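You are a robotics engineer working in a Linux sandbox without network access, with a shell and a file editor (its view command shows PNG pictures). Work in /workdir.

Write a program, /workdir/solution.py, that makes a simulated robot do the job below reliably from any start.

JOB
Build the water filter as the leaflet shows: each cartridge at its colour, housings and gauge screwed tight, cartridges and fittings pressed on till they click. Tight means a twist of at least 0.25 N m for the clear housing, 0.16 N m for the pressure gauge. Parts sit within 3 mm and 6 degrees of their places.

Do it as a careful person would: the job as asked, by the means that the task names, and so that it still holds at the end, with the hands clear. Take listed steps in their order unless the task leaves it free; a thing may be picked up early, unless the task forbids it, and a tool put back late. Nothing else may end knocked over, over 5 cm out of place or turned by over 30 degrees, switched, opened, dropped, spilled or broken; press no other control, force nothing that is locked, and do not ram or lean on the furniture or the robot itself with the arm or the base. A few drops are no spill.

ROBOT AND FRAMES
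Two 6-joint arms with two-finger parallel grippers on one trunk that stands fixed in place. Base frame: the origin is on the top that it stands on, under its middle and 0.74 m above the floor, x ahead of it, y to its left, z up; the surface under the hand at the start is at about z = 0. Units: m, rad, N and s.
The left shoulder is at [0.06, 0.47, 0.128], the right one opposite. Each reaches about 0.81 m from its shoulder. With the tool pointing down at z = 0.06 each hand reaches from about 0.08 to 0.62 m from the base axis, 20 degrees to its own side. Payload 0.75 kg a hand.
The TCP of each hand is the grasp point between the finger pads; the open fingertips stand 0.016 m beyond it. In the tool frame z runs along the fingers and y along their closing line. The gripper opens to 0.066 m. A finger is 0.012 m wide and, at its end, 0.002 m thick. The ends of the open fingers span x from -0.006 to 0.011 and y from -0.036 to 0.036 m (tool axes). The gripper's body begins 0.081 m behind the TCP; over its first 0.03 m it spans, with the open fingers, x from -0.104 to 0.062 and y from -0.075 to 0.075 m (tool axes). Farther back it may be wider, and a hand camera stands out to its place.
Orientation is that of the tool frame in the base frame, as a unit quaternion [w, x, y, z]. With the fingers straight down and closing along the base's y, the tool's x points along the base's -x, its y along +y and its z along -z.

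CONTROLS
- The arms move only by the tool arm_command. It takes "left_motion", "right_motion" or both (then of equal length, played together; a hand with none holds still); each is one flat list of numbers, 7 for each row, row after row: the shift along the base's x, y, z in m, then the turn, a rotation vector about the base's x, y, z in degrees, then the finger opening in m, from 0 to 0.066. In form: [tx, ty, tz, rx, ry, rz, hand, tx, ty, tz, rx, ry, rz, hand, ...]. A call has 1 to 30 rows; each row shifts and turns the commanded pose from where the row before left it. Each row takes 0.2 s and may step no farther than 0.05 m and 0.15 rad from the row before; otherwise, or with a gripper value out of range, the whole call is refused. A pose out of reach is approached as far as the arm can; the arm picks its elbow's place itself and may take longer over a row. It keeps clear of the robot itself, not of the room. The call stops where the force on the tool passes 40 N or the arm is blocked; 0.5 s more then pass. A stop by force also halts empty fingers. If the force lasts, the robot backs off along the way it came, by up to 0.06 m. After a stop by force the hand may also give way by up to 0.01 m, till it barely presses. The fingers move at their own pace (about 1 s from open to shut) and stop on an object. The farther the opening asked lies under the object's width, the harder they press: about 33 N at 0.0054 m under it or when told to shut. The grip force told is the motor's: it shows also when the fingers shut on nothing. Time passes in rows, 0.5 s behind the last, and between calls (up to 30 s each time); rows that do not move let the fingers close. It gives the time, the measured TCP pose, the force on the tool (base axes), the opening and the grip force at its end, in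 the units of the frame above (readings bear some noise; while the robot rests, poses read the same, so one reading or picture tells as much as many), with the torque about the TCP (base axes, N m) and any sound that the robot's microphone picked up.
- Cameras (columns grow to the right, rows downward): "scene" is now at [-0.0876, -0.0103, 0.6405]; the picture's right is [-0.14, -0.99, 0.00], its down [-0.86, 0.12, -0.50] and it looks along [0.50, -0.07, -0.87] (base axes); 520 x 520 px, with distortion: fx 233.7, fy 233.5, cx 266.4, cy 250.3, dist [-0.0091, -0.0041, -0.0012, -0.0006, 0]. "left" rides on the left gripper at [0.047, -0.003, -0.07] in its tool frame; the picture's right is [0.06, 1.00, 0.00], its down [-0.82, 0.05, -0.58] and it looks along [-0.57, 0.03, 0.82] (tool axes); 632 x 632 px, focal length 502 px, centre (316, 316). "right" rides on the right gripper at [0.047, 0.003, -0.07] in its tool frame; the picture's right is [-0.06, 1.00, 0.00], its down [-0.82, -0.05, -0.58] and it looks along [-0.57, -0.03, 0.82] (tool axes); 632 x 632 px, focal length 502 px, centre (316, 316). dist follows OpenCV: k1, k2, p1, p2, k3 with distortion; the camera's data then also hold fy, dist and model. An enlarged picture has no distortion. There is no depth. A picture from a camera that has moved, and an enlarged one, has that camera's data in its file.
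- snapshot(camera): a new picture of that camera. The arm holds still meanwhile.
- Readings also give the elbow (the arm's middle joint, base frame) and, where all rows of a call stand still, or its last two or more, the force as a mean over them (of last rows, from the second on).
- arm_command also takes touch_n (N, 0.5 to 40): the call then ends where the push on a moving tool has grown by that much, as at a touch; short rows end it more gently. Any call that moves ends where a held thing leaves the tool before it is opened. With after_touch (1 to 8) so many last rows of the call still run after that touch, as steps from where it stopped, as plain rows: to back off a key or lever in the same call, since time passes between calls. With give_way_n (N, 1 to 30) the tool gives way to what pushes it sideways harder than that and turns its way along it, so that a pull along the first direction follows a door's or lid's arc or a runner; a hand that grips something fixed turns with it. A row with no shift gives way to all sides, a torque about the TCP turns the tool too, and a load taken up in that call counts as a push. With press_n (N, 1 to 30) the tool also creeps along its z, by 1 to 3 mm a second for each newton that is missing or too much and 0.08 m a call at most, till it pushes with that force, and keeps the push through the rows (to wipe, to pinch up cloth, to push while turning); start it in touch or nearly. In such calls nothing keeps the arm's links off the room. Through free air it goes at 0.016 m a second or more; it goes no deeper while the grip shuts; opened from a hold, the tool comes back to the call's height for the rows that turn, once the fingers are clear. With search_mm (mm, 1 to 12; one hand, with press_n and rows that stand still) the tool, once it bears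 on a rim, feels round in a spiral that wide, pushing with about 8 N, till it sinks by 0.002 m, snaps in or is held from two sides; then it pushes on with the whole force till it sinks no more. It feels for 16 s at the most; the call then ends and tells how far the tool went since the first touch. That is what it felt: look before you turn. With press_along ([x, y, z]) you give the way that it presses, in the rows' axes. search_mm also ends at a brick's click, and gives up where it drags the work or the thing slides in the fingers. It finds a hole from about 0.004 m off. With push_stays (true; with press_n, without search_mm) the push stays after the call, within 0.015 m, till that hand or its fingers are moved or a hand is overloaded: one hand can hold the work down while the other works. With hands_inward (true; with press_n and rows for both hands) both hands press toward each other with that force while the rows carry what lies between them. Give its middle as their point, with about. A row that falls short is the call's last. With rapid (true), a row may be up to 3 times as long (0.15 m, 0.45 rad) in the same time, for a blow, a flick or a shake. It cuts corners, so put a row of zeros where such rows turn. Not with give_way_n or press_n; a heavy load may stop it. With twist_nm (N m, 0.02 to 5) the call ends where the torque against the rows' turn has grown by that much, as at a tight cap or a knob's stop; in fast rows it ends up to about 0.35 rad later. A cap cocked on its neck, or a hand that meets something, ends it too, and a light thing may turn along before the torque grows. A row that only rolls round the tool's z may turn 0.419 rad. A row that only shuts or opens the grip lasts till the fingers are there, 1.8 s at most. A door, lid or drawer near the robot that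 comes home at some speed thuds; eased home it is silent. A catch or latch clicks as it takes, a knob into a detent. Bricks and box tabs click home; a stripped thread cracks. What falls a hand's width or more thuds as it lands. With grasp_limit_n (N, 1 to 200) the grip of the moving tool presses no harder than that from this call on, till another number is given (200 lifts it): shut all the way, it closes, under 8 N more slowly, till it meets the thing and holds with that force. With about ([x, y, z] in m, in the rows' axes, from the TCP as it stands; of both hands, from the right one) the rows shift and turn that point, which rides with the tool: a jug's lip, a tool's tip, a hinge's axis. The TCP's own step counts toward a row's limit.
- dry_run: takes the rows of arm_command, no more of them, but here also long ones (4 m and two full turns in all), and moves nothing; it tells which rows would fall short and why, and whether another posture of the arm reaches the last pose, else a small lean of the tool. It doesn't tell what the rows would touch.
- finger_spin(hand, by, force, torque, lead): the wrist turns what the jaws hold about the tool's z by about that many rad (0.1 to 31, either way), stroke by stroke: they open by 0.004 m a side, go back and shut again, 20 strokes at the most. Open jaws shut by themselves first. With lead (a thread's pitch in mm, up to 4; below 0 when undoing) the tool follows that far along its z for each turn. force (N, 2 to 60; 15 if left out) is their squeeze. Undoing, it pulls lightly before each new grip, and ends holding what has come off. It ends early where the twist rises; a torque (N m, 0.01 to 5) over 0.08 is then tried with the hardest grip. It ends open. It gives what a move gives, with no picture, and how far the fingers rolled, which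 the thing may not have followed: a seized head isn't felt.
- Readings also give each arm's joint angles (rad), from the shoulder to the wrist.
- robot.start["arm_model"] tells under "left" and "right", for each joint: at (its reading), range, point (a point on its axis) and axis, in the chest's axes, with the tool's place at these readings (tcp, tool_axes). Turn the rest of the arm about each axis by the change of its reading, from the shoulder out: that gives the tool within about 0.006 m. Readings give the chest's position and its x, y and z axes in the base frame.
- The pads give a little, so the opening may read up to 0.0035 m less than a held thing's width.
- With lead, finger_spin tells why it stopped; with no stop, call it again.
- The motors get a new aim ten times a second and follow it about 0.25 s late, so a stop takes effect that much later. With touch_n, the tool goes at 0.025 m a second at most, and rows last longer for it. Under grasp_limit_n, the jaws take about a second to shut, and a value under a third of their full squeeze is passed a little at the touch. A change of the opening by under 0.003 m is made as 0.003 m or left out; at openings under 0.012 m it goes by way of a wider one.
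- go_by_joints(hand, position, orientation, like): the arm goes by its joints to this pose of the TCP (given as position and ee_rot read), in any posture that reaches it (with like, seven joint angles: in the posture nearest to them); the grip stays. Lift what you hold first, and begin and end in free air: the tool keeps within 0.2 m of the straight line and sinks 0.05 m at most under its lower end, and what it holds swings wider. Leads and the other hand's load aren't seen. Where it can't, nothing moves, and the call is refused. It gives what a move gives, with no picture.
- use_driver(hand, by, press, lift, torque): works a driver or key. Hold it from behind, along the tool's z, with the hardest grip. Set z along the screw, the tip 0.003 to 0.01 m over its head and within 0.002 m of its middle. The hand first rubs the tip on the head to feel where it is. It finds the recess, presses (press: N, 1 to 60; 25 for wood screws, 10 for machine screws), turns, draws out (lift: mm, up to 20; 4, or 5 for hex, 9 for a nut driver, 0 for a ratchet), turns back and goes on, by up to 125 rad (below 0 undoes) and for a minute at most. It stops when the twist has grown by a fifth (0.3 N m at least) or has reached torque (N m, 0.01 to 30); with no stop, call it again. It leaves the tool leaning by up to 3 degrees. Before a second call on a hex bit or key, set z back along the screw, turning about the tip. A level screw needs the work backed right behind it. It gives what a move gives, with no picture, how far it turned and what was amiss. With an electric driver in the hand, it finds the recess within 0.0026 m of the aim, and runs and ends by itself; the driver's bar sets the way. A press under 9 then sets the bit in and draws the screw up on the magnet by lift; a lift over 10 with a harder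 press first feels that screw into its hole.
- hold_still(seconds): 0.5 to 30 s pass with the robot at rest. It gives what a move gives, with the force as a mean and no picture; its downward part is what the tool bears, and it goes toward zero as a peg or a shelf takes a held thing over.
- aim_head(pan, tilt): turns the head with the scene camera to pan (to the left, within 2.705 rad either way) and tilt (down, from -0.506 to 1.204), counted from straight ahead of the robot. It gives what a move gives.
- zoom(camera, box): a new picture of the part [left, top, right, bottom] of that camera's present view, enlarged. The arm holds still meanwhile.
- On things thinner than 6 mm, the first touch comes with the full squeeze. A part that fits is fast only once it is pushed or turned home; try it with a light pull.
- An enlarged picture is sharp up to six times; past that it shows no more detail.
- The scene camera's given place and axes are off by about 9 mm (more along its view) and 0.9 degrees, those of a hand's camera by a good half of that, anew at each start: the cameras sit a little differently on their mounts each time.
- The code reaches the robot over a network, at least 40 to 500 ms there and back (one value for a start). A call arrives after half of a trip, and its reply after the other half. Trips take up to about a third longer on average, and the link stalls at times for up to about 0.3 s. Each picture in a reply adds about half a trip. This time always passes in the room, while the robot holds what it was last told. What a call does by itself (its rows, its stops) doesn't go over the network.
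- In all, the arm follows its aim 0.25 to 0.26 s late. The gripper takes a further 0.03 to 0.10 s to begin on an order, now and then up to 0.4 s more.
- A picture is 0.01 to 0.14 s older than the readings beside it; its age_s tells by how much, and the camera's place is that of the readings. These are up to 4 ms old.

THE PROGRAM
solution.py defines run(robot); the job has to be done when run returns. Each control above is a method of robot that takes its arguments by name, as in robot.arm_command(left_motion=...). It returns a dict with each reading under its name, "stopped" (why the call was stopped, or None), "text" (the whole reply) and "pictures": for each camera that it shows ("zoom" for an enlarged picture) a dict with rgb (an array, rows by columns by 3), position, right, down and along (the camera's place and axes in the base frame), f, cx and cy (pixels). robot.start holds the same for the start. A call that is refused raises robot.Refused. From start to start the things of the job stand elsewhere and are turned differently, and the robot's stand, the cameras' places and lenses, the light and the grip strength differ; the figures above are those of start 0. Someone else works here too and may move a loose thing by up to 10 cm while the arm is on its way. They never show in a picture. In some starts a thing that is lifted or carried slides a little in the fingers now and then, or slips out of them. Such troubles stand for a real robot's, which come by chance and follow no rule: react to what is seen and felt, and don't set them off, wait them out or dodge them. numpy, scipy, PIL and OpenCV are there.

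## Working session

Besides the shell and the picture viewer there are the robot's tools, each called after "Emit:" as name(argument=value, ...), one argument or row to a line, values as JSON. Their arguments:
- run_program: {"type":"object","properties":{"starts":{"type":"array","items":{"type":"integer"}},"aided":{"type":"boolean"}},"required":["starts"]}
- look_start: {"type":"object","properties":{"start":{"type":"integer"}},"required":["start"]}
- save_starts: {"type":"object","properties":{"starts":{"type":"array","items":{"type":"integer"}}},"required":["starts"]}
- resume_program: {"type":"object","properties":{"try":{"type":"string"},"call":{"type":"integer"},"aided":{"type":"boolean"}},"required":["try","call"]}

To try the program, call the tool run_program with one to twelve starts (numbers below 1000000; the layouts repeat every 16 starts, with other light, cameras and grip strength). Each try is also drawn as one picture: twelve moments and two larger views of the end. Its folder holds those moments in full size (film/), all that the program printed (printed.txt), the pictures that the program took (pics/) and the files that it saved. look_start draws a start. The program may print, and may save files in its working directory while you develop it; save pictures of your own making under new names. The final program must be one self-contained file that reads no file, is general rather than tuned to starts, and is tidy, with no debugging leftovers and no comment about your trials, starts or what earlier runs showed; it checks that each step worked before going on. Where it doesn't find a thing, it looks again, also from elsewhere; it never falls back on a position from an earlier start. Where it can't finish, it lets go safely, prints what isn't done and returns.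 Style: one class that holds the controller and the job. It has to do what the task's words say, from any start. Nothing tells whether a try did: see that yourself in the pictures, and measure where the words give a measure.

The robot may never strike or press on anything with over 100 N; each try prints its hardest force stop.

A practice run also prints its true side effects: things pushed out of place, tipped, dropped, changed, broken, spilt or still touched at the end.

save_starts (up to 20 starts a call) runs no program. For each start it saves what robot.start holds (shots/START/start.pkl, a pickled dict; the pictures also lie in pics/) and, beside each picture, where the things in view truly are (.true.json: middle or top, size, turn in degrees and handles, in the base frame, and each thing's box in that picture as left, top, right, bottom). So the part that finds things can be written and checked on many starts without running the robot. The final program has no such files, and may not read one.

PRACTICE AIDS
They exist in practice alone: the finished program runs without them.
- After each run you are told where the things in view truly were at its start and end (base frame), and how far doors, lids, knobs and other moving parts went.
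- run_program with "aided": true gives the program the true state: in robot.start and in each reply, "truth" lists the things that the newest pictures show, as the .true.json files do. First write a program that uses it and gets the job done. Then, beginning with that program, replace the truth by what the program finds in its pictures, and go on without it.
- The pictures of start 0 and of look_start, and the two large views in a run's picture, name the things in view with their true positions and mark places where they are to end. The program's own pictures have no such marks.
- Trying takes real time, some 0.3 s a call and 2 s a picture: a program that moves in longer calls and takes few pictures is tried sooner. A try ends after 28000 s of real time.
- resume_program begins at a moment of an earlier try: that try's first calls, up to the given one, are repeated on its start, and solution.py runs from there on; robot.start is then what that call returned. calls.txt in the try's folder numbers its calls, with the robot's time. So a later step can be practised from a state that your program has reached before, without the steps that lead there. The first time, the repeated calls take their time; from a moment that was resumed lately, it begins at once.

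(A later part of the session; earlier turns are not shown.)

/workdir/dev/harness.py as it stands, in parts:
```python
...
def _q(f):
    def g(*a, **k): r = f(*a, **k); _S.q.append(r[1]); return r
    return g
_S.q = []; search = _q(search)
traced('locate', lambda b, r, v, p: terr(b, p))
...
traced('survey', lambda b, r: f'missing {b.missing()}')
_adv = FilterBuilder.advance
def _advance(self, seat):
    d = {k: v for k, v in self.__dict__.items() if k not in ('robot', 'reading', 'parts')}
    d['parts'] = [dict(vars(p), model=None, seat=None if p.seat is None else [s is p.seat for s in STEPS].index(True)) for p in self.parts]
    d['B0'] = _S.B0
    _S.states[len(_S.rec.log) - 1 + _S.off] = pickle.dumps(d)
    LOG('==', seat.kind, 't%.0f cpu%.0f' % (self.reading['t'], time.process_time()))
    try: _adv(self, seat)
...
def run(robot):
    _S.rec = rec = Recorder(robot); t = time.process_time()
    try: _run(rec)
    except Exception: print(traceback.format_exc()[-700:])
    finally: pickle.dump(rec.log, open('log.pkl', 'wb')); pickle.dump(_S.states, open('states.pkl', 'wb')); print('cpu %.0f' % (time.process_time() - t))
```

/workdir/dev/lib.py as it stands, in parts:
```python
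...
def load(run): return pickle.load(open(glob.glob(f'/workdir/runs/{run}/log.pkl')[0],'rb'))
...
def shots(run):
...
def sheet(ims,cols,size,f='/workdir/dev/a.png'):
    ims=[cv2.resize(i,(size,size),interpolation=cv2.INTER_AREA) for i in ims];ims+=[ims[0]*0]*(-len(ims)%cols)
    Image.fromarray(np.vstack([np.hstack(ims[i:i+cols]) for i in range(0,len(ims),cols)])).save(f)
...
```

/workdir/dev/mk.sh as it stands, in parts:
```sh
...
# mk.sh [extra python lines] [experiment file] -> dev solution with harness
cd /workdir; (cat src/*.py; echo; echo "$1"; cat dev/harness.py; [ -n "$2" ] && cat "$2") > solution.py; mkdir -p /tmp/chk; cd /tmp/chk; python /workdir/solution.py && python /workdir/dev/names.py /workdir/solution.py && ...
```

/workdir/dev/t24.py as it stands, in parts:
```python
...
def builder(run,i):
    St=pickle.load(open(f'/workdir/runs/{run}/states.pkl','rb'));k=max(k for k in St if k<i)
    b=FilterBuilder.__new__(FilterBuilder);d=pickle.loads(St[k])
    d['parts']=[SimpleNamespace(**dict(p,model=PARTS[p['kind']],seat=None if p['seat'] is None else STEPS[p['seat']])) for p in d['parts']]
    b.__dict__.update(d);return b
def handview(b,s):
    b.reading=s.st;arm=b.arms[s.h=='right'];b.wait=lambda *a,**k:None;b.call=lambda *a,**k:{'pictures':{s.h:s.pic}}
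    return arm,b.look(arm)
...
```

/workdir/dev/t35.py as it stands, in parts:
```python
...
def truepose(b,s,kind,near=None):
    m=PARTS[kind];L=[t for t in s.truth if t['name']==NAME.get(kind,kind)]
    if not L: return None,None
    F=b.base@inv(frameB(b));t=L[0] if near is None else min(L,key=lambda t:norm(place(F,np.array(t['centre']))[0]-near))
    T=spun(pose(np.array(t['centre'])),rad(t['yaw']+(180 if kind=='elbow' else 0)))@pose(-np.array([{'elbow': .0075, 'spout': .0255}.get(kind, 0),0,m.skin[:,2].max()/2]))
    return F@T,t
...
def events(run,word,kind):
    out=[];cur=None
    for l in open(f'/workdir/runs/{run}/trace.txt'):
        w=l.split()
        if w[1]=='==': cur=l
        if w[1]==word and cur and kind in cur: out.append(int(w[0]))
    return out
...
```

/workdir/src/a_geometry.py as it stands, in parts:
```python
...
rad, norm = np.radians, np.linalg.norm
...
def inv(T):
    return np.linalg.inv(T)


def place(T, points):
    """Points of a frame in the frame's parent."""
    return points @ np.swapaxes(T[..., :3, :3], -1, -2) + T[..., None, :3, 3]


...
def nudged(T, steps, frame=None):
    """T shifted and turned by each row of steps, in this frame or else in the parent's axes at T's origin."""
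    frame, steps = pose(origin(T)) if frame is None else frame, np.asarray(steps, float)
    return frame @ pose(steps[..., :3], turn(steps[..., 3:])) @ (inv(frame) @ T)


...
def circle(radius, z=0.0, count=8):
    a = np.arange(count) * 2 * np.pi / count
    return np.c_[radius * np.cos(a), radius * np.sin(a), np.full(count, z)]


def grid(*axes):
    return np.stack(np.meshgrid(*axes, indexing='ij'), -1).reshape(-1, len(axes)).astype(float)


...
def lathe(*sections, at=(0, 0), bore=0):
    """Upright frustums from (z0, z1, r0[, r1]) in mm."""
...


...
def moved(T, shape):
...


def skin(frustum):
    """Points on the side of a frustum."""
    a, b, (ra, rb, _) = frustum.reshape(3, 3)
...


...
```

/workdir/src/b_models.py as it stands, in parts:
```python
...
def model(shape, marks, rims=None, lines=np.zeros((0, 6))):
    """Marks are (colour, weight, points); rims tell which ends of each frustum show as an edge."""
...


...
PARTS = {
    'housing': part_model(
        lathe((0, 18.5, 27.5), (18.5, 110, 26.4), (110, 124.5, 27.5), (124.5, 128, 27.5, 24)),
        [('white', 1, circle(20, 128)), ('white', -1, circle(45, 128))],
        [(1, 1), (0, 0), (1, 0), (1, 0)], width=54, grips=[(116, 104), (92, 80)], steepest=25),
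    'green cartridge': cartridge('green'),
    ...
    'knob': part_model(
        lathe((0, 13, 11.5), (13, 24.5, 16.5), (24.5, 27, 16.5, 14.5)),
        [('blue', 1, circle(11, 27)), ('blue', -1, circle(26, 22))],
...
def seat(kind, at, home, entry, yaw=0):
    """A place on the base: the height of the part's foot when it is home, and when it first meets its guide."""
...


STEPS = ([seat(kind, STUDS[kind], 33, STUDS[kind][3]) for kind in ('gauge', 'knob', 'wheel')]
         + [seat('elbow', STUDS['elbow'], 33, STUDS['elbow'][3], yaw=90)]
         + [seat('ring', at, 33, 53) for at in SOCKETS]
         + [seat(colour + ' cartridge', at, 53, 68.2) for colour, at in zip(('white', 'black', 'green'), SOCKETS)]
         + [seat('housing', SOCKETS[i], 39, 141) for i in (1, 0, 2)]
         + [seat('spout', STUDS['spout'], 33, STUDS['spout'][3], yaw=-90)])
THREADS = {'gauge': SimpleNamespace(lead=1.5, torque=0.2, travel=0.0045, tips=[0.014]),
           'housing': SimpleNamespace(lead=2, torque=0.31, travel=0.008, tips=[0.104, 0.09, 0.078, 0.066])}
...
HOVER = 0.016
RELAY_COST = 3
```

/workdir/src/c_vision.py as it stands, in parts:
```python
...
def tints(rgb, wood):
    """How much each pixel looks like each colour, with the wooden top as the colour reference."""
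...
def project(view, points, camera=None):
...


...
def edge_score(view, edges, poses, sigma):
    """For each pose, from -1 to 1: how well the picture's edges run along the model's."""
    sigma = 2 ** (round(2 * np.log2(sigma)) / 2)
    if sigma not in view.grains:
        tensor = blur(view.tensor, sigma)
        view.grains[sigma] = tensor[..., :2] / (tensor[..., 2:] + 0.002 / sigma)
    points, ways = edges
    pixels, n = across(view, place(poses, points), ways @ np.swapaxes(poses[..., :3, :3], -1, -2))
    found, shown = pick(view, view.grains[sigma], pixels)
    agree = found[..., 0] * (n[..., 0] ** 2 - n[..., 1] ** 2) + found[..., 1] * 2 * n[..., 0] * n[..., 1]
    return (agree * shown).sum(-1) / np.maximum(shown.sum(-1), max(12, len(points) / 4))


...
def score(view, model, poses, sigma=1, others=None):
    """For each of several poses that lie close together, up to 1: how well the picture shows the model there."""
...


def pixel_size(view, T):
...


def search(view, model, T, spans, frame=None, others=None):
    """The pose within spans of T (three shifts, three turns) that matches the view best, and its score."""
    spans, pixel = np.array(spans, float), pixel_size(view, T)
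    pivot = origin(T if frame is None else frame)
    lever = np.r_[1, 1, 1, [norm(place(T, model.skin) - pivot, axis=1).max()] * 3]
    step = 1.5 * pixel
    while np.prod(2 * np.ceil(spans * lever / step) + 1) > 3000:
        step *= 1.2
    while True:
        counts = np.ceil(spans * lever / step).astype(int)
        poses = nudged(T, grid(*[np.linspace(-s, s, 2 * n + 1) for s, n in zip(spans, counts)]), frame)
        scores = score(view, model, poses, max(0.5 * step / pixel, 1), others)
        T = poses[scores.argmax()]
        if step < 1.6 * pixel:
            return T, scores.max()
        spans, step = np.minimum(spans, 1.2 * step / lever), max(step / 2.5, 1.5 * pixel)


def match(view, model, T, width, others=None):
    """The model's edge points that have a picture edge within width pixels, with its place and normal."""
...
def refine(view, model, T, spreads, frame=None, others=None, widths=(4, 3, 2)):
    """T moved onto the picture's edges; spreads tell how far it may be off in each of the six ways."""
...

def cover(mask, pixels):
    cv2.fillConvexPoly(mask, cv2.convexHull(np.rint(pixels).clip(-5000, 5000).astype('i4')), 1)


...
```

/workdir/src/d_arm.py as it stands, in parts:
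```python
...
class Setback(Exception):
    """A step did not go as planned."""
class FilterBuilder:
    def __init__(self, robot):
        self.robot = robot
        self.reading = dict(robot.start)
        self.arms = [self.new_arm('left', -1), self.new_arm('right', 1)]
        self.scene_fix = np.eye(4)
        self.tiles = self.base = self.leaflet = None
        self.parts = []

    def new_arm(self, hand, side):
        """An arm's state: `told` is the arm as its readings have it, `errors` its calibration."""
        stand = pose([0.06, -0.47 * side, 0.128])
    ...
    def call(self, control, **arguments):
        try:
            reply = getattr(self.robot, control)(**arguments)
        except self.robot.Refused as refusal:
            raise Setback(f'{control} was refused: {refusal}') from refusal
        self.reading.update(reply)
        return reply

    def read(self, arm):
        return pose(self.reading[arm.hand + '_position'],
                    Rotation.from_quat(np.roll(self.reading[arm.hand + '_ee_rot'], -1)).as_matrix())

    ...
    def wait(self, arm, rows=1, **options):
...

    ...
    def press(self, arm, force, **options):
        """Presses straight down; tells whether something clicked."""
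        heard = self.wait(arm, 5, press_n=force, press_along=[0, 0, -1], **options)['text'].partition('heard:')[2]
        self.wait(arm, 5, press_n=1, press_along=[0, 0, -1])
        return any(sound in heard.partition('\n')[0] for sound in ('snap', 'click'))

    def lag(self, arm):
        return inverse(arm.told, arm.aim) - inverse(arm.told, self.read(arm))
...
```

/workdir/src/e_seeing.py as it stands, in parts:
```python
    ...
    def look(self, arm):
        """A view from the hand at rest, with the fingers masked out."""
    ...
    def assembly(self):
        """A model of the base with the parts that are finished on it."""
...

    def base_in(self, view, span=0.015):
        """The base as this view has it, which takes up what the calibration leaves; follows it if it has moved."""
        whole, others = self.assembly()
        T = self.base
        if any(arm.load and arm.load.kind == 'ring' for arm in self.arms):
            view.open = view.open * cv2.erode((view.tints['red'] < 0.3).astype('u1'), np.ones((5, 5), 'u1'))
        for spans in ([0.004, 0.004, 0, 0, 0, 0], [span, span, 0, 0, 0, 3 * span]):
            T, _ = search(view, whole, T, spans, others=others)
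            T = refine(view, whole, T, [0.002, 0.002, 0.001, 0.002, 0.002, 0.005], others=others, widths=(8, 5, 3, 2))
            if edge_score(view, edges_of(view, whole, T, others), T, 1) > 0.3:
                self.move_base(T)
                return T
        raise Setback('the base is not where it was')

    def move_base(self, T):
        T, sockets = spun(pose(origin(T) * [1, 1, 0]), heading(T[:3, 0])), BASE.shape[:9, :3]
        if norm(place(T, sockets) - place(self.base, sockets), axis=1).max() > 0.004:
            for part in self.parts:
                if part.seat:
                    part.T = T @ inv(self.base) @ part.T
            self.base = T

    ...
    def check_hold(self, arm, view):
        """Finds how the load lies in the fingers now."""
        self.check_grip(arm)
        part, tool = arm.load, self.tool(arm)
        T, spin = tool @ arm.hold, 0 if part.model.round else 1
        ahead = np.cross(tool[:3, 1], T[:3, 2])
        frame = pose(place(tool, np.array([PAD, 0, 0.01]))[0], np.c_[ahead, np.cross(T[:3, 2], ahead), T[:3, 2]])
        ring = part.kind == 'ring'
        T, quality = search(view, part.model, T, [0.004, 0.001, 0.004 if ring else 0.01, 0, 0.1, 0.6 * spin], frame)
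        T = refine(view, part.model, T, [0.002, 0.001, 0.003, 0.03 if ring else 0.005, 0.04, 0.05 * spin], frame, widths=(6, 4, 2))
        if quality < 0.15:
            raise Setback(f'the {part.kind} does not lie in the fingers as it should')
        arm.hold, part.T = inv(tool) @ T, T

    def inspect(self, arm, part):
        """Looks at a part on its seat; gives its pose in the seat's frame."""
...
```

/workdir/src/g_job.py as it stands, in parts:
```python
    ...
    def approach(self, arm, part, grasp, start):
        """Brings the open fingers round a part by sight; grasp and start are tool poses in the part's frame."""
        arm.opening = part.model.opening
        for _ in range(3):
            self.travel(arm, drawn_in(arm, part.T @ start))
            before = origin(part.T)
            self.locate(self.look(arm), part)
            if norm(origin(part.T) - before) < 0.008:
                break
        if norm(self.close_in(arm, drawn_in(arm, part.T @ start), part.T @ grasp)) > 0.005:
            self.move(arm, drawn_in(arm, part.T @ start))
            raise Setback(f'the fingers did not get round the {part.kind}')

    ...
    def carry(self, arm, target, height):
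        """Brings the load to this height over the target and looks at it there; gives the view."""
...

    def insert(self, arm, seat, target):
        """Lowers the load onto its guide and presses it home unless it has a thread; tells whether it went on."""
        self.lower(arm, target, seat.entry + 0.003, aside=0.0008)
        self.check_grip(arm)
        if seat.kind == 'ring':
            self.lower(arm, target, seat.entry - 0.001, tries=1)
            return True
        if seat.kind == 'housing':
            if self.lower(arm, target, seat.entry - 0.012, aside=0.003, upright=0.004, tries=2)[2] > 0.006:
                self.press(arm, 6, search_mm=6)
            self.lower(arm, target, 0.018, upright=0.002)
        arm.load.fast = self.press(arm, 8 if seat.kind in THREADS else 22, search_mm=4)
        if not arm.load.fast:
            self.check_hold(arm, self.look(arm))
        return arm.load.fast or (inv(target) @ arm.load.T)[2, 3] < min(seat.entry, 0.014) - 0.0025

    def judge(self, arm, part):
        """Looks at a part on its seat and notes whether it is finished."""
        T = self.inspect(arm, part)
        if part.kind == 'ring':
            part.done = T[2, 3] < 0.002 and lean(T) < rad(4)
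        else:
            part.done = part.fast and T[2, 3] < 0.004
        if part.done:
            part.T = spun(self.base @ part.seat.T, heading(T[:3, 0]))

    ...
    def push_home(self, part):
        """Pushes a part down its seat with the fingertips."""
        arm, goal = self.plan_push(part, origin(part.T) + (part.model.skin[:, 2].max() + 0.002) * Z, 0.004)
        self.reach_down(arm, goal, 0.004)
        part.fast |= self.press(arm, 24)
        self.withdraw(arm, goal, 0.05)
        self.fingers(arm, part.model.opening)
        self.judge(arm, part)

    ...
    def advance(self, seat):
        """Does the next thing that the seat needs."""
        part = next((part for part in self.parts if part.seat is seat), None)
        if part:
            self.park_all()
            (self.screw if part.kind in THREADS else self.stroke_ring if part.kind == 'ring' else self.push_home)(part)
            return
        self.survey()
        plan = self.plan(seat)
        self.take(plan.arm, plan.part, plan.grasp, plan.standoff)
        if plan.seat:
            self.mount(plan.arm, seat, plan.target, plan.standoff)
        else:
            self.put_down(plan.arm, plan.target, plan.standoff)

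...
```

View /workdir/dev/a.png

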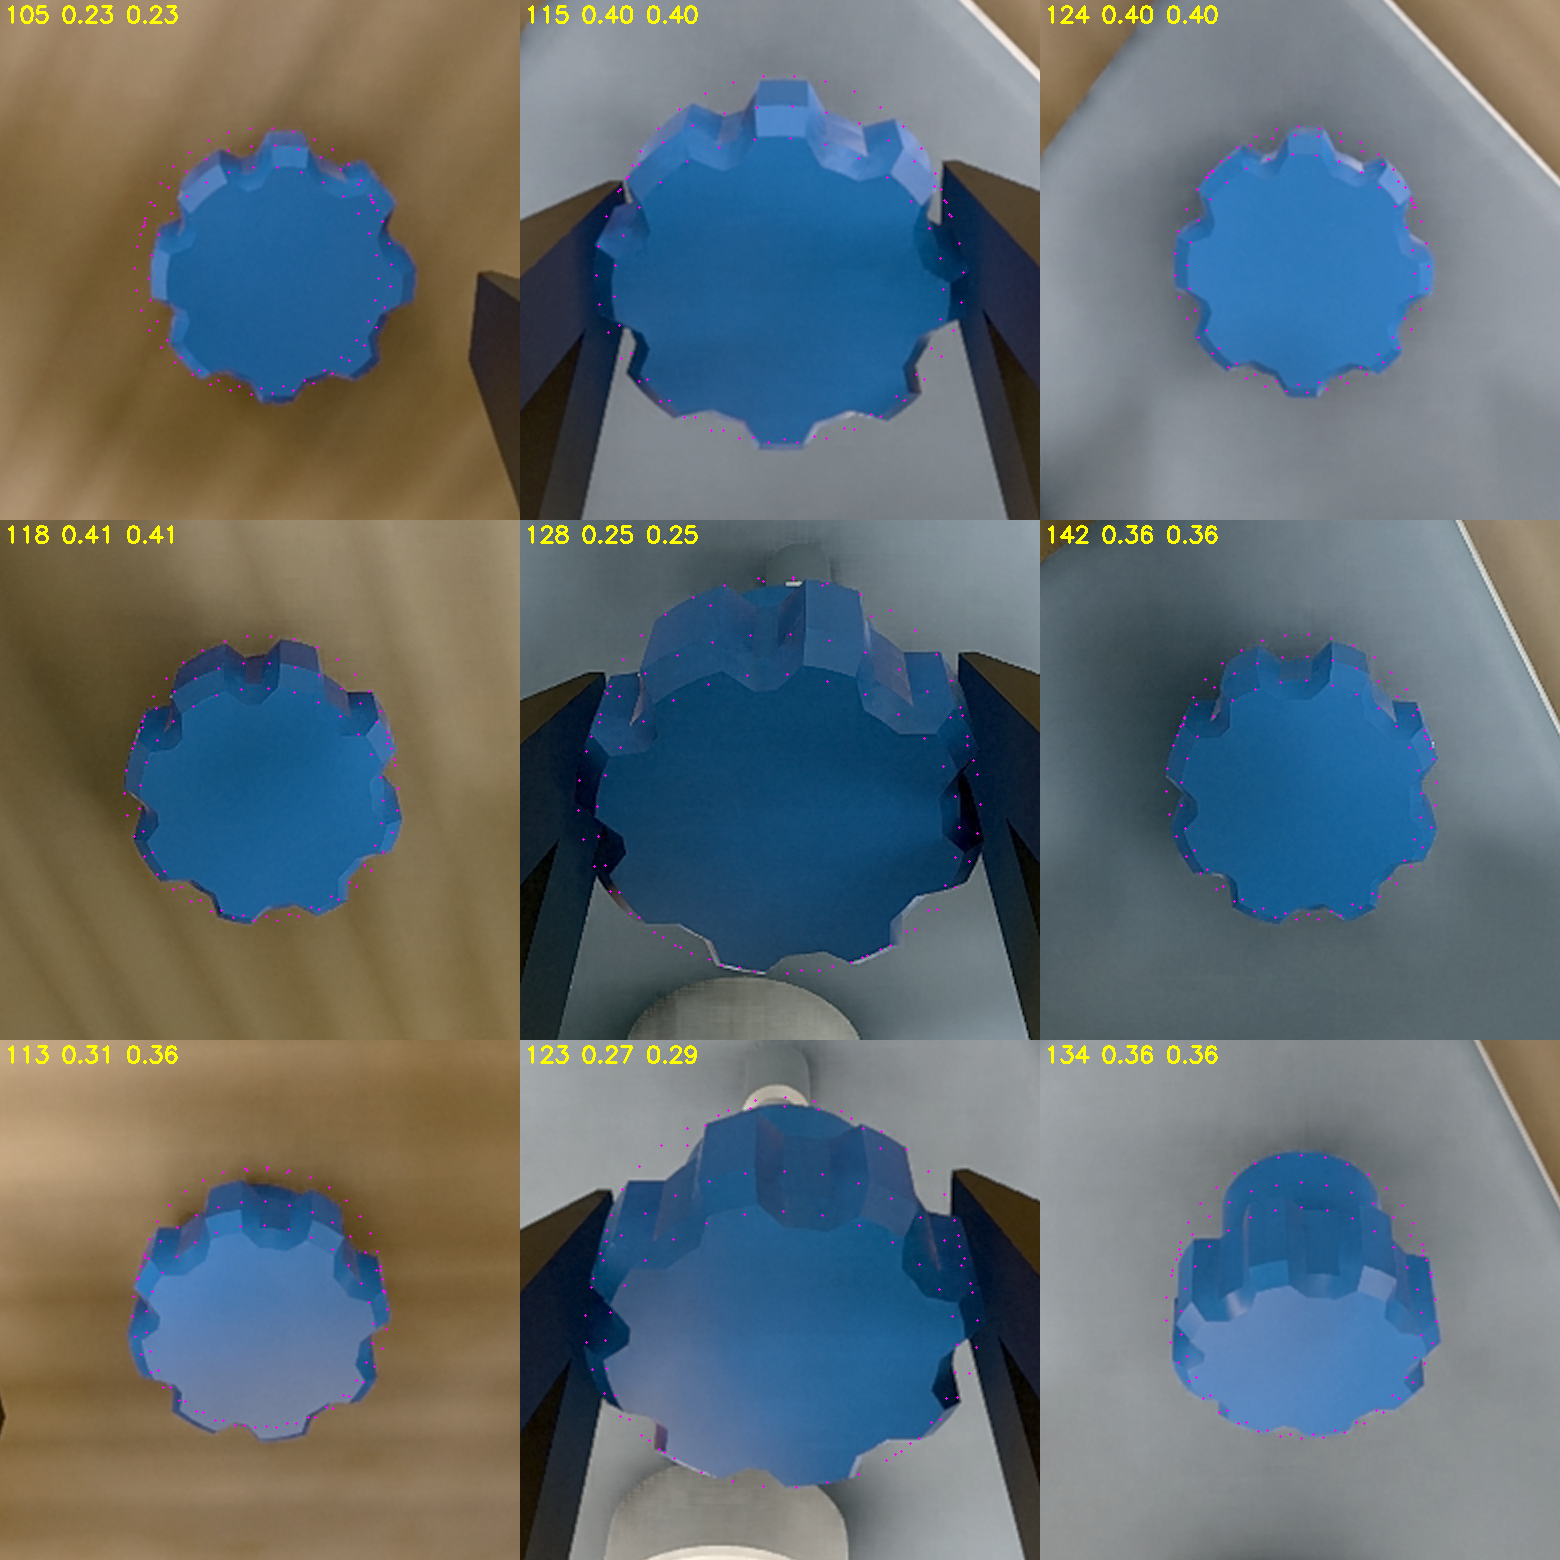

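```bash
cd /workdir/dev && cat > t36.py <<'E'
from lib import *
for run in sys.argv[1:]:
  st={}
  for i,(name,kw,r) in enumerate(load(run)):
    if isinstance(r,str): continue
    if kw.get('press_n',0)>1 or 'snap' in r['text'] and name=='arm_command':
        h='left' if 'left_motion' in kw else 'right'
        ex=[l for l in r['text'].split('\n') if not re.match(r'(left|right|t |t:|chest|head)',l) and l.strip()]
        print(run,i,kw.get('press_n'),kw.get('search_mm'),'dt%.1f'%(r['t']-st['t']),'d',(1e3*(np.array(r[h+'_position'])-st[h+'_position'])).round(1),'F0',st[h+'_ft_force'],'F',r[h+'_ft_force'],'w',r[h+'_grip_width'],'|'.join(ex)[:170])
    st.update(r)
E
python t36.py 031_start3 031_start5 | cut -c1-330
```

```text
031_start3 91 8 4 dt17.8 d [ -0.2   0.3 -12.1] F0 [0.8, 0.5, 1.0] F [4.7, -2.0, 12.2] w 0.0389 the left tool went since the first touch: [-0.0001, 0.0001, -0.0009]
031_start3 133 22 4 dt18.4 d [ -0.1   0.4 -13.9] F0 [0.0, -0.9, -0.1] F [0.0, 11.1, 6.9] w 0.0324 the right tool went since the first touch: [-0.0004, -0.0011, 0.0001]
031_start3 150 24 None dt1.6 d [-0.5  0.2 -7.3] F0 [-0.1, 0.8, 2.2] F [-7.3, -11.0, 31.5] w 0.004 heard: snap
031_start3 178 22 4 dt5.8 d [ -0.4  -0.2 -10.8] F0 [-1.7, 4.1, -1.0] F [0.3, -0.4, -1.9] w 0.0292 the left tool went since the first touch: [-0.0013, 0.0027, -0.0083]|heard: snap|stopped in row 5 (left hand): it sank and bears again, or is held from two sides; the com
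031_start5 85 8 4 dt17.8 d [ 0.3  0.4 -9.9] F0 [1.1, -1.1, 0.3] F [-6.7, 2.2, 9.3] w 0.0385 the left tool went since the first touch: [-0.0001, 0.0004, -0.0004]
031_start5 126 22 4 dt10.9 d [ 4.   6.2 -7.1] F0 [-2.4, -2.7, -0.3] F [0.9, 0.3, 6.7] w 0.0325 the right tool went since the first touch: [0.002, 0.0032, -0.0039]|stopped in row 5 (right hand): it sank and bears again, or is held from two sides; the commanded pose 
031_start5 142 24 None dt1.6 d [ 2.5  2.9 -3.1] F0 [0.9, 1.1, 0.4] F [-3.4, -3.1, 27.3] w 0.005 
031_start5 156 24 None dt1.6 d [ 3.   2.  -3.9] F0 [0.2, -0.2, 1.7] F [-2.2, -3.0, 26.2] w 0.0043 
031_start5 170 24 None dt1.6 d [ 3.9  2.3 -2.6] F0 [0.4, 1.0, 1.4] F [-1.7, -2.8, 27.0] w 0.003 
031_start5 184 24 None dt1.6 d [-0.1 -0.2 -5.8] F0 [-0.4, 1.4, 2.7] F [-6.1, -7.2, 28.4] w 0.0045 heard: snap
031_start5 210 22 4 dt5.6 d [  0.6  -0.1 -10.8] F0 [0.8, -3.0, 1.2] F [0.2, 0.2, 1.0] w 0.0285 the left tool went since the first touch: [-0.0001, 0.0009, -0.0076]|heard: snap|stopped in row 5 (left hand): it sank and bears again, or is held from two sides; the com
031_start5 273 22 4 dt18.1 d [  0.7  -1.  -14. ] F0 [0.1, -1.1, 1.6] F [-4.0, 5.9, 9.4] w 0.0238 the left tool went since the first touch: [0.0001, 0.0001, 0.0]
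031_start5 288 24 None dt1.6 d [ 1.  -0.4 -3.7] F0 [-0.5, -0.4, 1.2] F [-5.5, 6.9, 25.3] w 0.005 heard: snap
031_start5 301 24 None dt1.6 d [ 0.1 -0.5 -3.3] F0 [-0.3, 0.4, 0.9] F [-6.7, 7.4, 26.7] w 0.0035 
031_start5 313 24 None dt1.6 d [ 0.5 -0.2 -2.9] F0 [1.1, -2.2, 1.6] F [-6.8, 7.2, 27.1] w 0.0045 
031_start5 328 24 None dt1.6 d [ 1.  -1.1 -3.5] F0 [-2.6, 2.4, -0.3] F [-7.1, 8.8, 26.7] w 0.0032 
031_start5 343 24 None dt1.6 d [ 1.4 -1.3 -4.4] F0 [-3.0, 3.4, -1.6] F [-7.3, 8.8, 26.8] w 0.0047 
031_start5 518 22 4 dt4.7 d [ -1.1  -0.7 -17.6] F0 [1.8, -2.8, -0.6] F [-2.2, 3.1, -4.1] w 0.0345 the left tool went since the first touch: [-0.0001, 0.0, -0.0102]|heard: snap|stopped in row 5 (left hand): it sank and bears again, or is held from two sides; the comman
031_start5 548 22 4 dt3.6 d [  1.2   1.4 -11.9] F0 [-4.1, -5.4, -1.0] F [-1.9, -2.4, -1.2] w 0.0345 the right tool went since the first touch: [0.0003, 0.0007, -0.0054]|stopped in row 5 (right hand): it sank and bears again, or is held from two sides; the commanded pose
031_start5 565 24 None dt1.6 d [ 0.5  0.9 -2.9] F0 [3.4, 5.6, 2.0] F [0.9, 0.8, 10.8] w 0.0035 
031_start5 566 1 None dt1.6 d [-0.8 -1.4 -3.2] F0 [0.9, 0.8, 10.8] F [-1.7, -4.1, 1.6] w 0.0035 heard: snap
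031_start5 578 24 None dt1.6 d [0.3 0.5 0.2] F0 [2.9, 4.3, 0.7] F [-1.3, -2.6, 19.9] w 0.0047 
031_start5 592 24 None dt1.6 d [-0.2 -0.4  0.4] F0 [3.4, 4.3, 1.1] F [-1.9, -0.9, 18.3] w 0.005 
031_start5 605 24 None dt1.5 d [-0.1 -0.1  0.4] F0 [3.3, 5.9, 3.0] F [-0.8, -1.1, 19.5] w 0.005 
031_start5 618 24 None dt1.5 d [-0.3 -0.4 -0.6] F0 [3.2, 6.1, 1.1] F [-0.7, 0.4, 18.1] w 0.0032 
031_start5 632 24 None dt1.6 d [ 0.4  0.4 -0.7] F0 [3.1, 3.6, 1.2] F [-0.9, -0.2, 18.0] w 0.0035 
031_start5 645 24 None dt1.6 d [0.1 0.1 0.2] F0 [2.6, 5.1, 0.6] F [-1.2, -1.2, 18.8] w 0.0035 
```

```bash
cd /workdir/dev && cat > t37.py <<'E'
from t35 import *
ims=[]
for run,i in(('031_start0',124),('031_start3',142),('031_start0',115)):
    s=[s for s in shots(run) if s.i==i][0];b=builder(run,i);arm,v=handview(b,s);T,t=truepose(b,s,'knob');print(t)
    if i!=115: T=b.base_in(v)@inv(b.base)@T
    else: T=refine(v,PARTS['knob'],T,[.002,.002,.0005,.01,.01,.02],widths=(8,5,3,2))
    g=grid(np.linspace(.02,-.02,520),np.linspace(-.02,.02,520),[.027])[:,[1,0,2]]
    px=project(v,place(T,g)).reshape(520,520,2).astype('f4')
    im=cv2.remap(s.pic['rgb'],px[...,0],px[...,1],cv2.INTER_CUBIC);im=(255*(im/255.)**.7).astype('u1')
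    for r in(12,14,16): cv2.circle(im,(260,260),int(r*13),(255,255,0),1)
    ims.append(im)
sheet(ims,3,520)
E
python t37.py
```

```text
{'name': 'blue knob', 'centre': [0.327, -0.202, 0.047], 'size': [0.034, 0.034, 0.027], 'yaw': 94.0, 'tilt': 0, 'foot_top_z': [0.033, 0.06]}
{'name': 'blue knob', 'centre': [0.277, -0.152, 0.048], 'size': [0.034, 0.034, 0.027], 'yaw': 136.0, 'tilt': 0, 'foot_top_z': [0.034, 0.061]}
{'name': 'blue knob', 'centre': [0.324, -0.204, 0.075], 'size': [0.034, 0.034, 0.027], 'yaw': 94.0, 'tilt': 1, 'foot_top_z': [0.061, 0.089]}
```

View /workdir/dev/a.png

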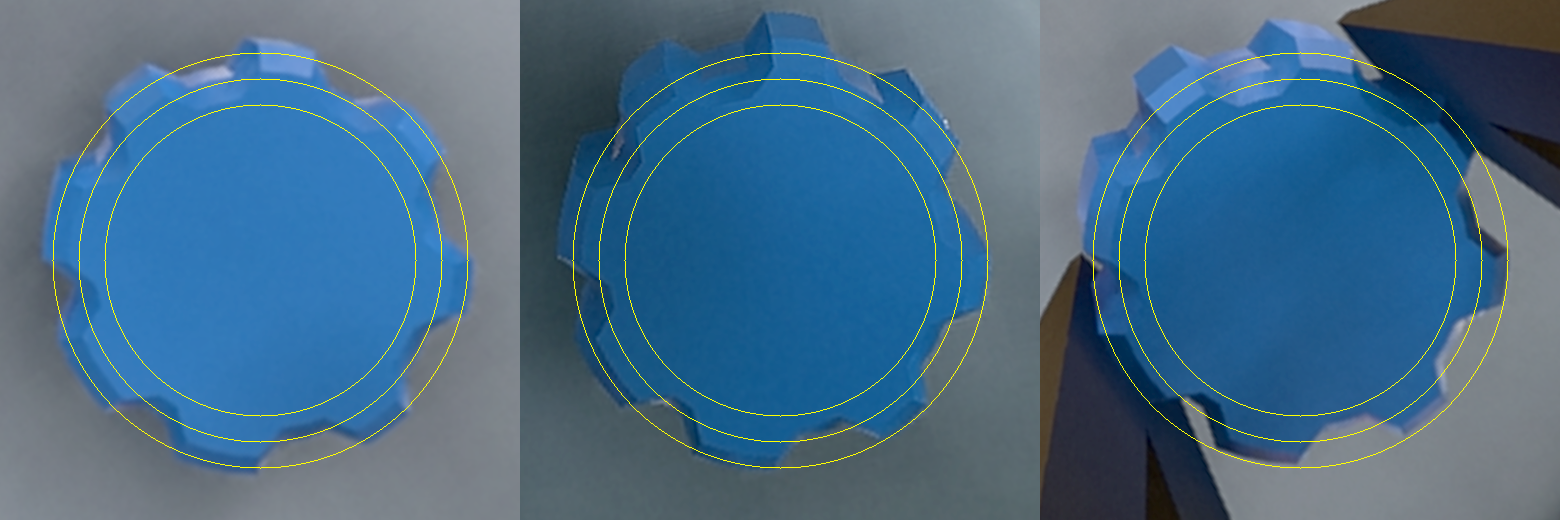

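```bash
cd /workdir/dev && python t35.py elbow 031_start0 031_start3 031_start5
```

```text
(no output)
```

View /workdir/dev/a.png

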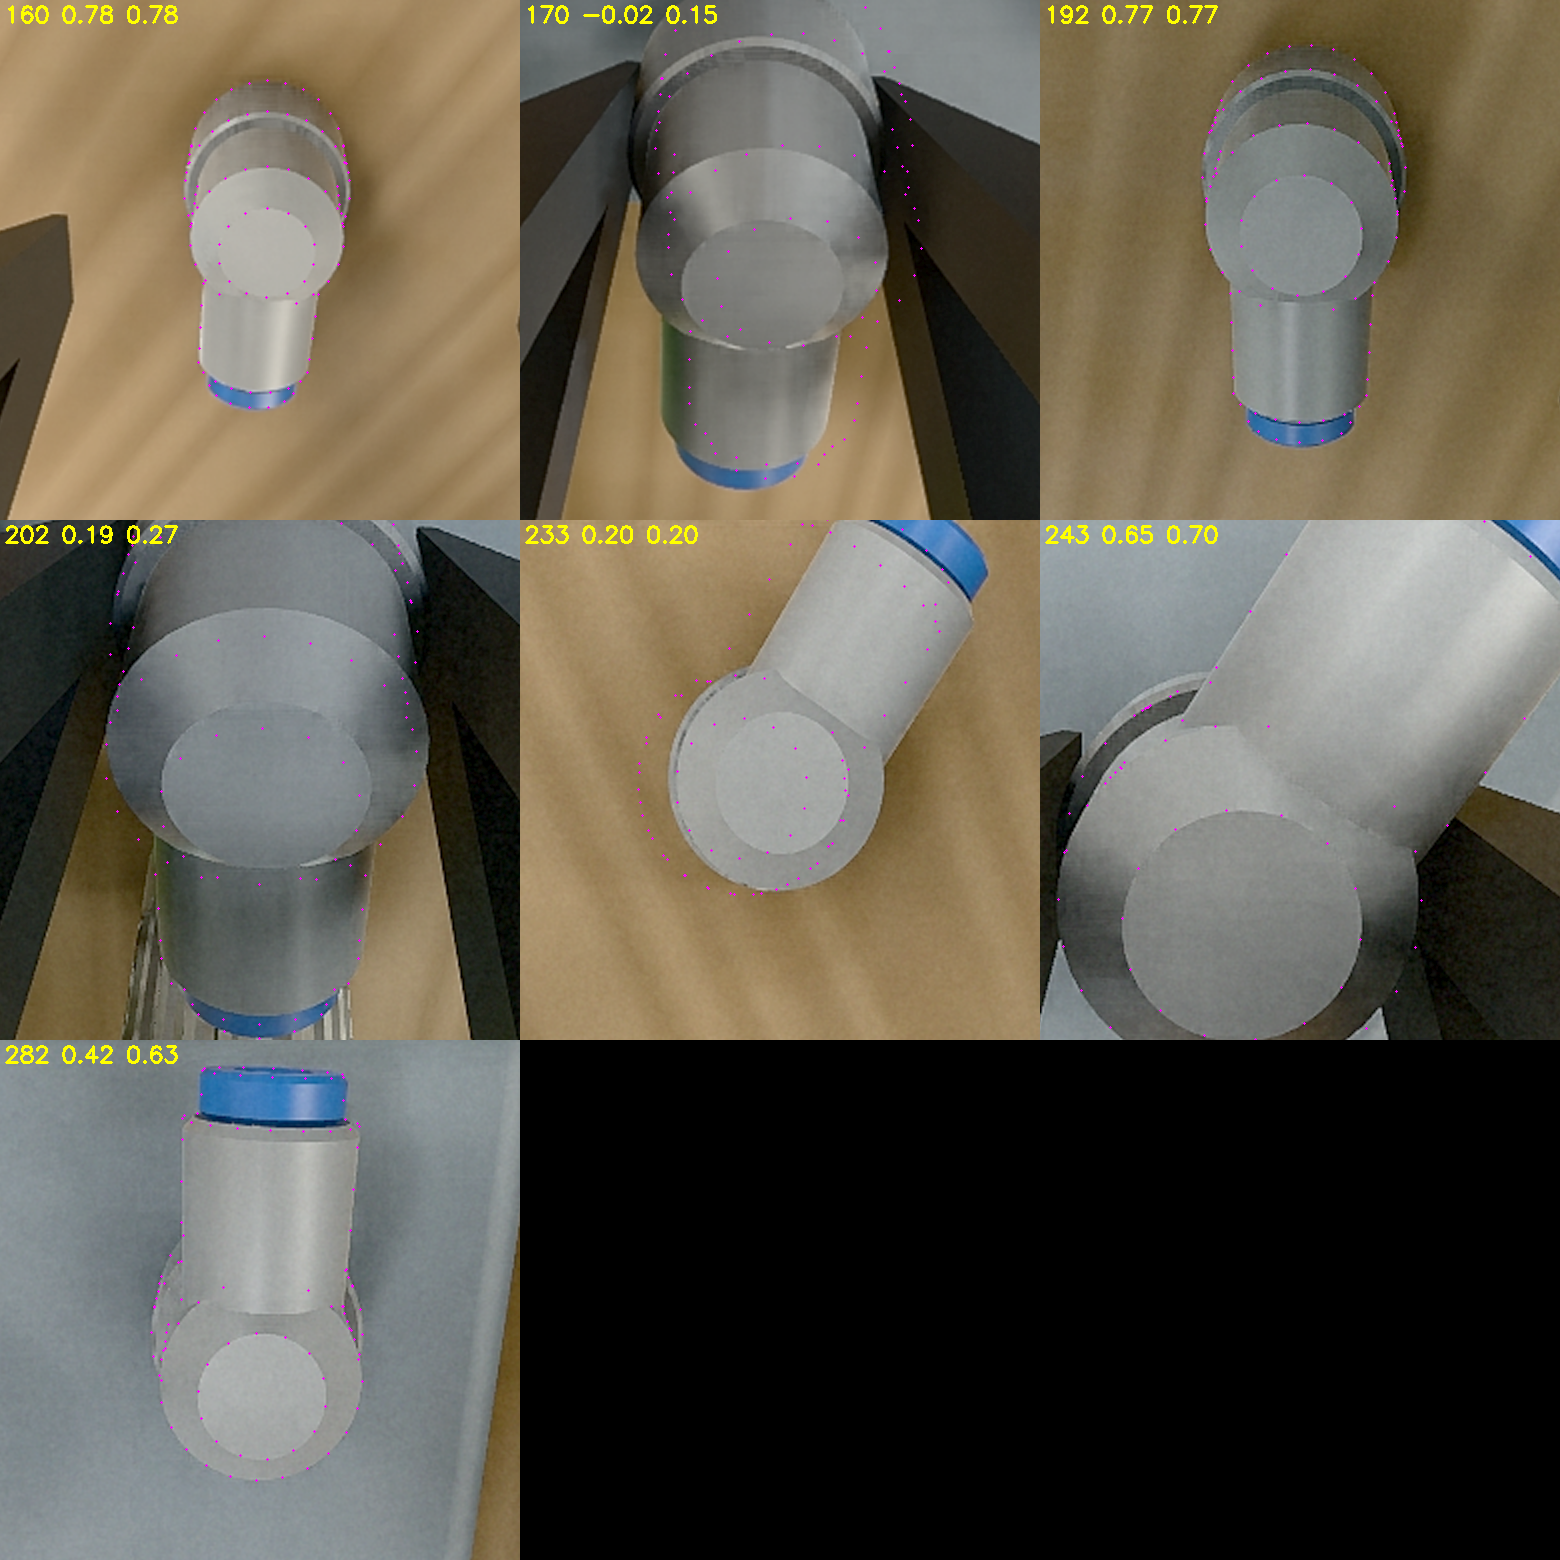

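```bash
cd /workdir && python - <<'E'
import re
def sub(f,a,b,n=1):
    s=open(f).read(); assert s.count(a)>=1,(f,a); open(f,'w').write(s.replace(a,b) if n==0 else s.replace(a,b,n))
V='src/c_vision.py'
sub(V,"max(12, len(points) / 4))","np.clip(len(points) / 4, 12, 35))")
sub(V,"""        poses = nudged(T, grid(*[np.linspace(-s, s, 2 * n + 1) for s, n in zip(spans, counts)]), frame)
        scores = score(view, model, poses, max(0.5 * step / pixel, 1), others)
        T = poses[scores.argmax()]
""","""        shares = grid(*[np.arange(-n, n + 1) / max(n, 1) for n in counts])
        poses = nudged(T, shares * spans, frame)
        scores = score(view, model, poses, max(0.5 * step / pixel, 1), others)
        T = poses[(scores - 0.02 * norm(shares, axis=1)).argmax()]
""")
sub(V,"""def cover(mask, pixels):""","""def fit(view, model, T, ranges, spreads, frame=None, others=None):
    \"\"\"The best match, and its score, within ever wider ranges of T; a good match ends the search.\"\"\"
    best = None, -np.inf
    for spans in ranges:
        found, _ = search(view, model, T, spans, frame, others)
        found = refine(view, model, found, spreads, frame, others, widths=(8, 5, 3, 2))
        quality = score(view, model, found[None], max(0.0002 / pixel_size(view, T), 1), others)[0]
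        if quality > best[1] + 0.04:
            best = found, quality
        if quality > 0.55:
            break
    return best


def cover(mask, pixels):""")
A='src/d_arm.py'
sub(A,"""        self.reading.update(reply)
        return reply
""","""        self.reading.update(reply)
        self.clicked |= any(sound in reply['text'].partition('heard:')[2].partition('\\n')[0] for sound in ('snap', 'click'))
        return reply
""")
sub(A,"""        self.parts = []

""","""        self.parts = []
        self.clicked = False

""")
sub(A,'''        """Presses straight down; tells whether something clicked."""
        heard = self.wait(arm, 5, press_n=force, press_along=[0, 0, -1], **options)['text'].partition('heard:')[2]
        self.wait(arm, 5, press_n=1, press_along=[0, 0, -1])
        return any(sound in heard.partition('\\n')[0] for sound in ('snap', 'click'))
''','''        """Presses straight down and eases off again."""
        self.wait(arm, 12, press_n=force, press_along=[0, 0, -1], **options)
        self.wait(arm, 5, press_n=1, press_along=[0, 0, -1])
''')
S='src/e_seeing.py'
s=open(S).read()
a=s.index("    def base_in("); b=s.index("    def move_base(")
s=s[:a]+'''    def base_in(self, view):
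        """The base as this view has it, which takes up what the calibration leaves; follows it if it has moved."""
        whole, others = self.assembly()
        hidden = np.zeros_like(view.open)
        for part in (arm.load for arm in self.arms if arm.load):
            if part.kind == 'ring':
                hidden[view.tints['red'] > 0.3] = 1
            else:
                for frustum in moved(part.T, part.model.shape):
                    cover(hidden, project(view, skin(frustum)))
        view.open = view.open * (1 - cv2.dilate(hidden, np.ones((5, 5), 'u1')))
        T, quality = fit(view, whole, self.base, [[0.004, 0.004, 0, 0, 0, 0], [0.015, 0.015, 0, 0, 0, 0.045]],
                         [0.002, 0.002, 0.001, 0.002, 0.002, 0.005], others=others)
        if quality < 0.3:
            raise Setback('the base is not where it was')
        self.move_base(T)
        return T

'''+s[b:]
a=s.index("        T, quality = search(view, part.model, T, [0.004, 0.001, 0.004 if ring"); b=s.index("        if quality < 0.15:\n            raise Setback(f'the {part.kind} does not lie")
s=s[:a]+'''        ranges = [[0.002, 0.002, 0.002, 0, 0, 0], [0.004, 0.002, 0.004 if ring else 0.01, 0, 0.1, 0.1 * spin],
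                  [0.003, 0.002, 0.004, 0, 0.1 if spin else 0.4, 0.6 * spin]]
        T, quality = fit(view, part.model, T, ranges, [0.002, 0.001, 0.003, 0.03 if ring else 0.005, 0.03, 0.05 * spin], frame)
'''+s[b:]
open(S,'w').write(s)
G='src/g_job.py'
s=open(G).read()
s=s.replace('''        for _ in range(3):
            view = self.carry(arm, self.base @ on_base, seat.entry + HOVER + 0.022 * (seat.kind == 'ring'))
            if self.insert(arm, seat, self.base_in(view) @ on_base):''','''        for feel in ({}, {}, {'search_mm': 3}, {'search_mm': 5}):
            view = self.carry(arm, self.base @ on_base, seat.entry + HOVER + 0.022 * (seat.kind == 'ring'))
            if self.insert(arm, seat, self.base_in(view) @ on_base, feel):''')
s=s.replace("def insert(self, arm, seat, target):","def insert(self, arm, seat, target, feel):")
a=s.index("        arm.load.fast = self.press(arm, 8 if"); b=s.index("    def judge(")
s=s[:a]+'''        self.press(arm, 5, **feel)
        if not self.clicked:
            self.check_hold(arm, self.look(arm))
            if (inv(target) @ arm.load.T)[2, 3] > min(seat.entry, 0.014) - 0.0025:
                return False
            if seat.kind not in THREADS:
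                self.press(arm, PUSH)
        return True

'''+s[b:]
s=s.replace('''        T = self.inspect(arm, part)
        if part.kind == 'ring':
            part.done''','''        part.fast |= self.clicked
        T = self.inspect(arm, part)
        if part.kind == 'ring':
            part.done''')
s=s.replace("part.fast |= self.press(arm, 24)","self.press(arm, PUSH)")
s=s.replace('''        part = next((part for part in self.parts if part.seat is seat), None)
        if part:''','''        part = next((part for part in self.parts if part.seat is seat), None)
        self.clicked = False
        if part:''')
open(G,'w').write(s)
sub('src/b_models.py',"RELAY_COST = 3","RELAY_COST = 3\nPUSH = 25")
sub('src/b_models.py',"lathe((0, 13, 11.5), (13, 24.5, 16.5), (24.5, 27, 16.5, 14.5))","lathe((0, 13, 11.5), (13, 24.5, 16.9), (24.5, 27, 16.9, 15))")
# harness: dump states before perception calls
H='dev/harness.py'
s=open(H).read()
s=s.replace("_S.q = []; search = _q(search)","_S.q = []; search = _q(search); fit = _q(fit); _S.events = []")
s=s.replace('''_adv = FilterBuilder.advance
def _advance(self, seat):
    d = {k: v for k, v in self.__dict__.items() if k not in ('robot', 'reading', 'parts')}
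    d['parts'] = [dict(vars(p), model=None, seat=None if p.seat is None else [s is p.seat for s in STEPS].index(True)) for p in self.parts]
    d['B0'] = _S.B0
    _S.states[len(_S.rec.log) - 1 + _S.off] = pickle.dumps(d)
''','''def _dump(self):
    d = {k: v for k, v in self.__dict__.items() if k not in ('robot', 'reading', 'parts', 'arms')}
    d['parts'] = [dict(vars(p), model=None, seat=None if p.seat is None else [s is p.seat for s in STEPS].index(True)) for p in self.parts]
    d['arms'] = [SimpleNamespace(**dict(vars(a), load=None if a.load is None else [p is a.load for p in self.parts].index(True))) for a in self.arms]
    d['B0'] = _S.B0
    return pickle.dumps(d)
def _evented(name):
    f = getattr(FilterBuilder, name)
    def g(self, *a):
        part = [i for i, p in enumerate(self.parts) for x in a if x is p]
        _S.events.append((name, len(_S.rec.log) - 1 + 2 * (name == 'inspect'), part[0] if part else None, _dump(self)))
        return f(self, *a)
    setattr(FilterBuilder, name, g)
for _n in ('locate', 'check_hold', 'inspect', 'base_in'): _evented(_n)
_adv = FilterBuilder.advance
def _advance(self, seat):
    _S.states[len(_S.rec.log) - 1 + _S.off] = _dump(self)
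''')
s=s.replace("pickle.dump(_S.states, open('states.pkl', 'wb'));","pickle.dump(_S.states, open('states.pkl', 'wb')); pickle.dump(_S.events, open('events.pkl', 'wb'));")
open(H,'w').write(s)
E
dev/mk.sh
```

```text
1478 /workdir/solution.py
```

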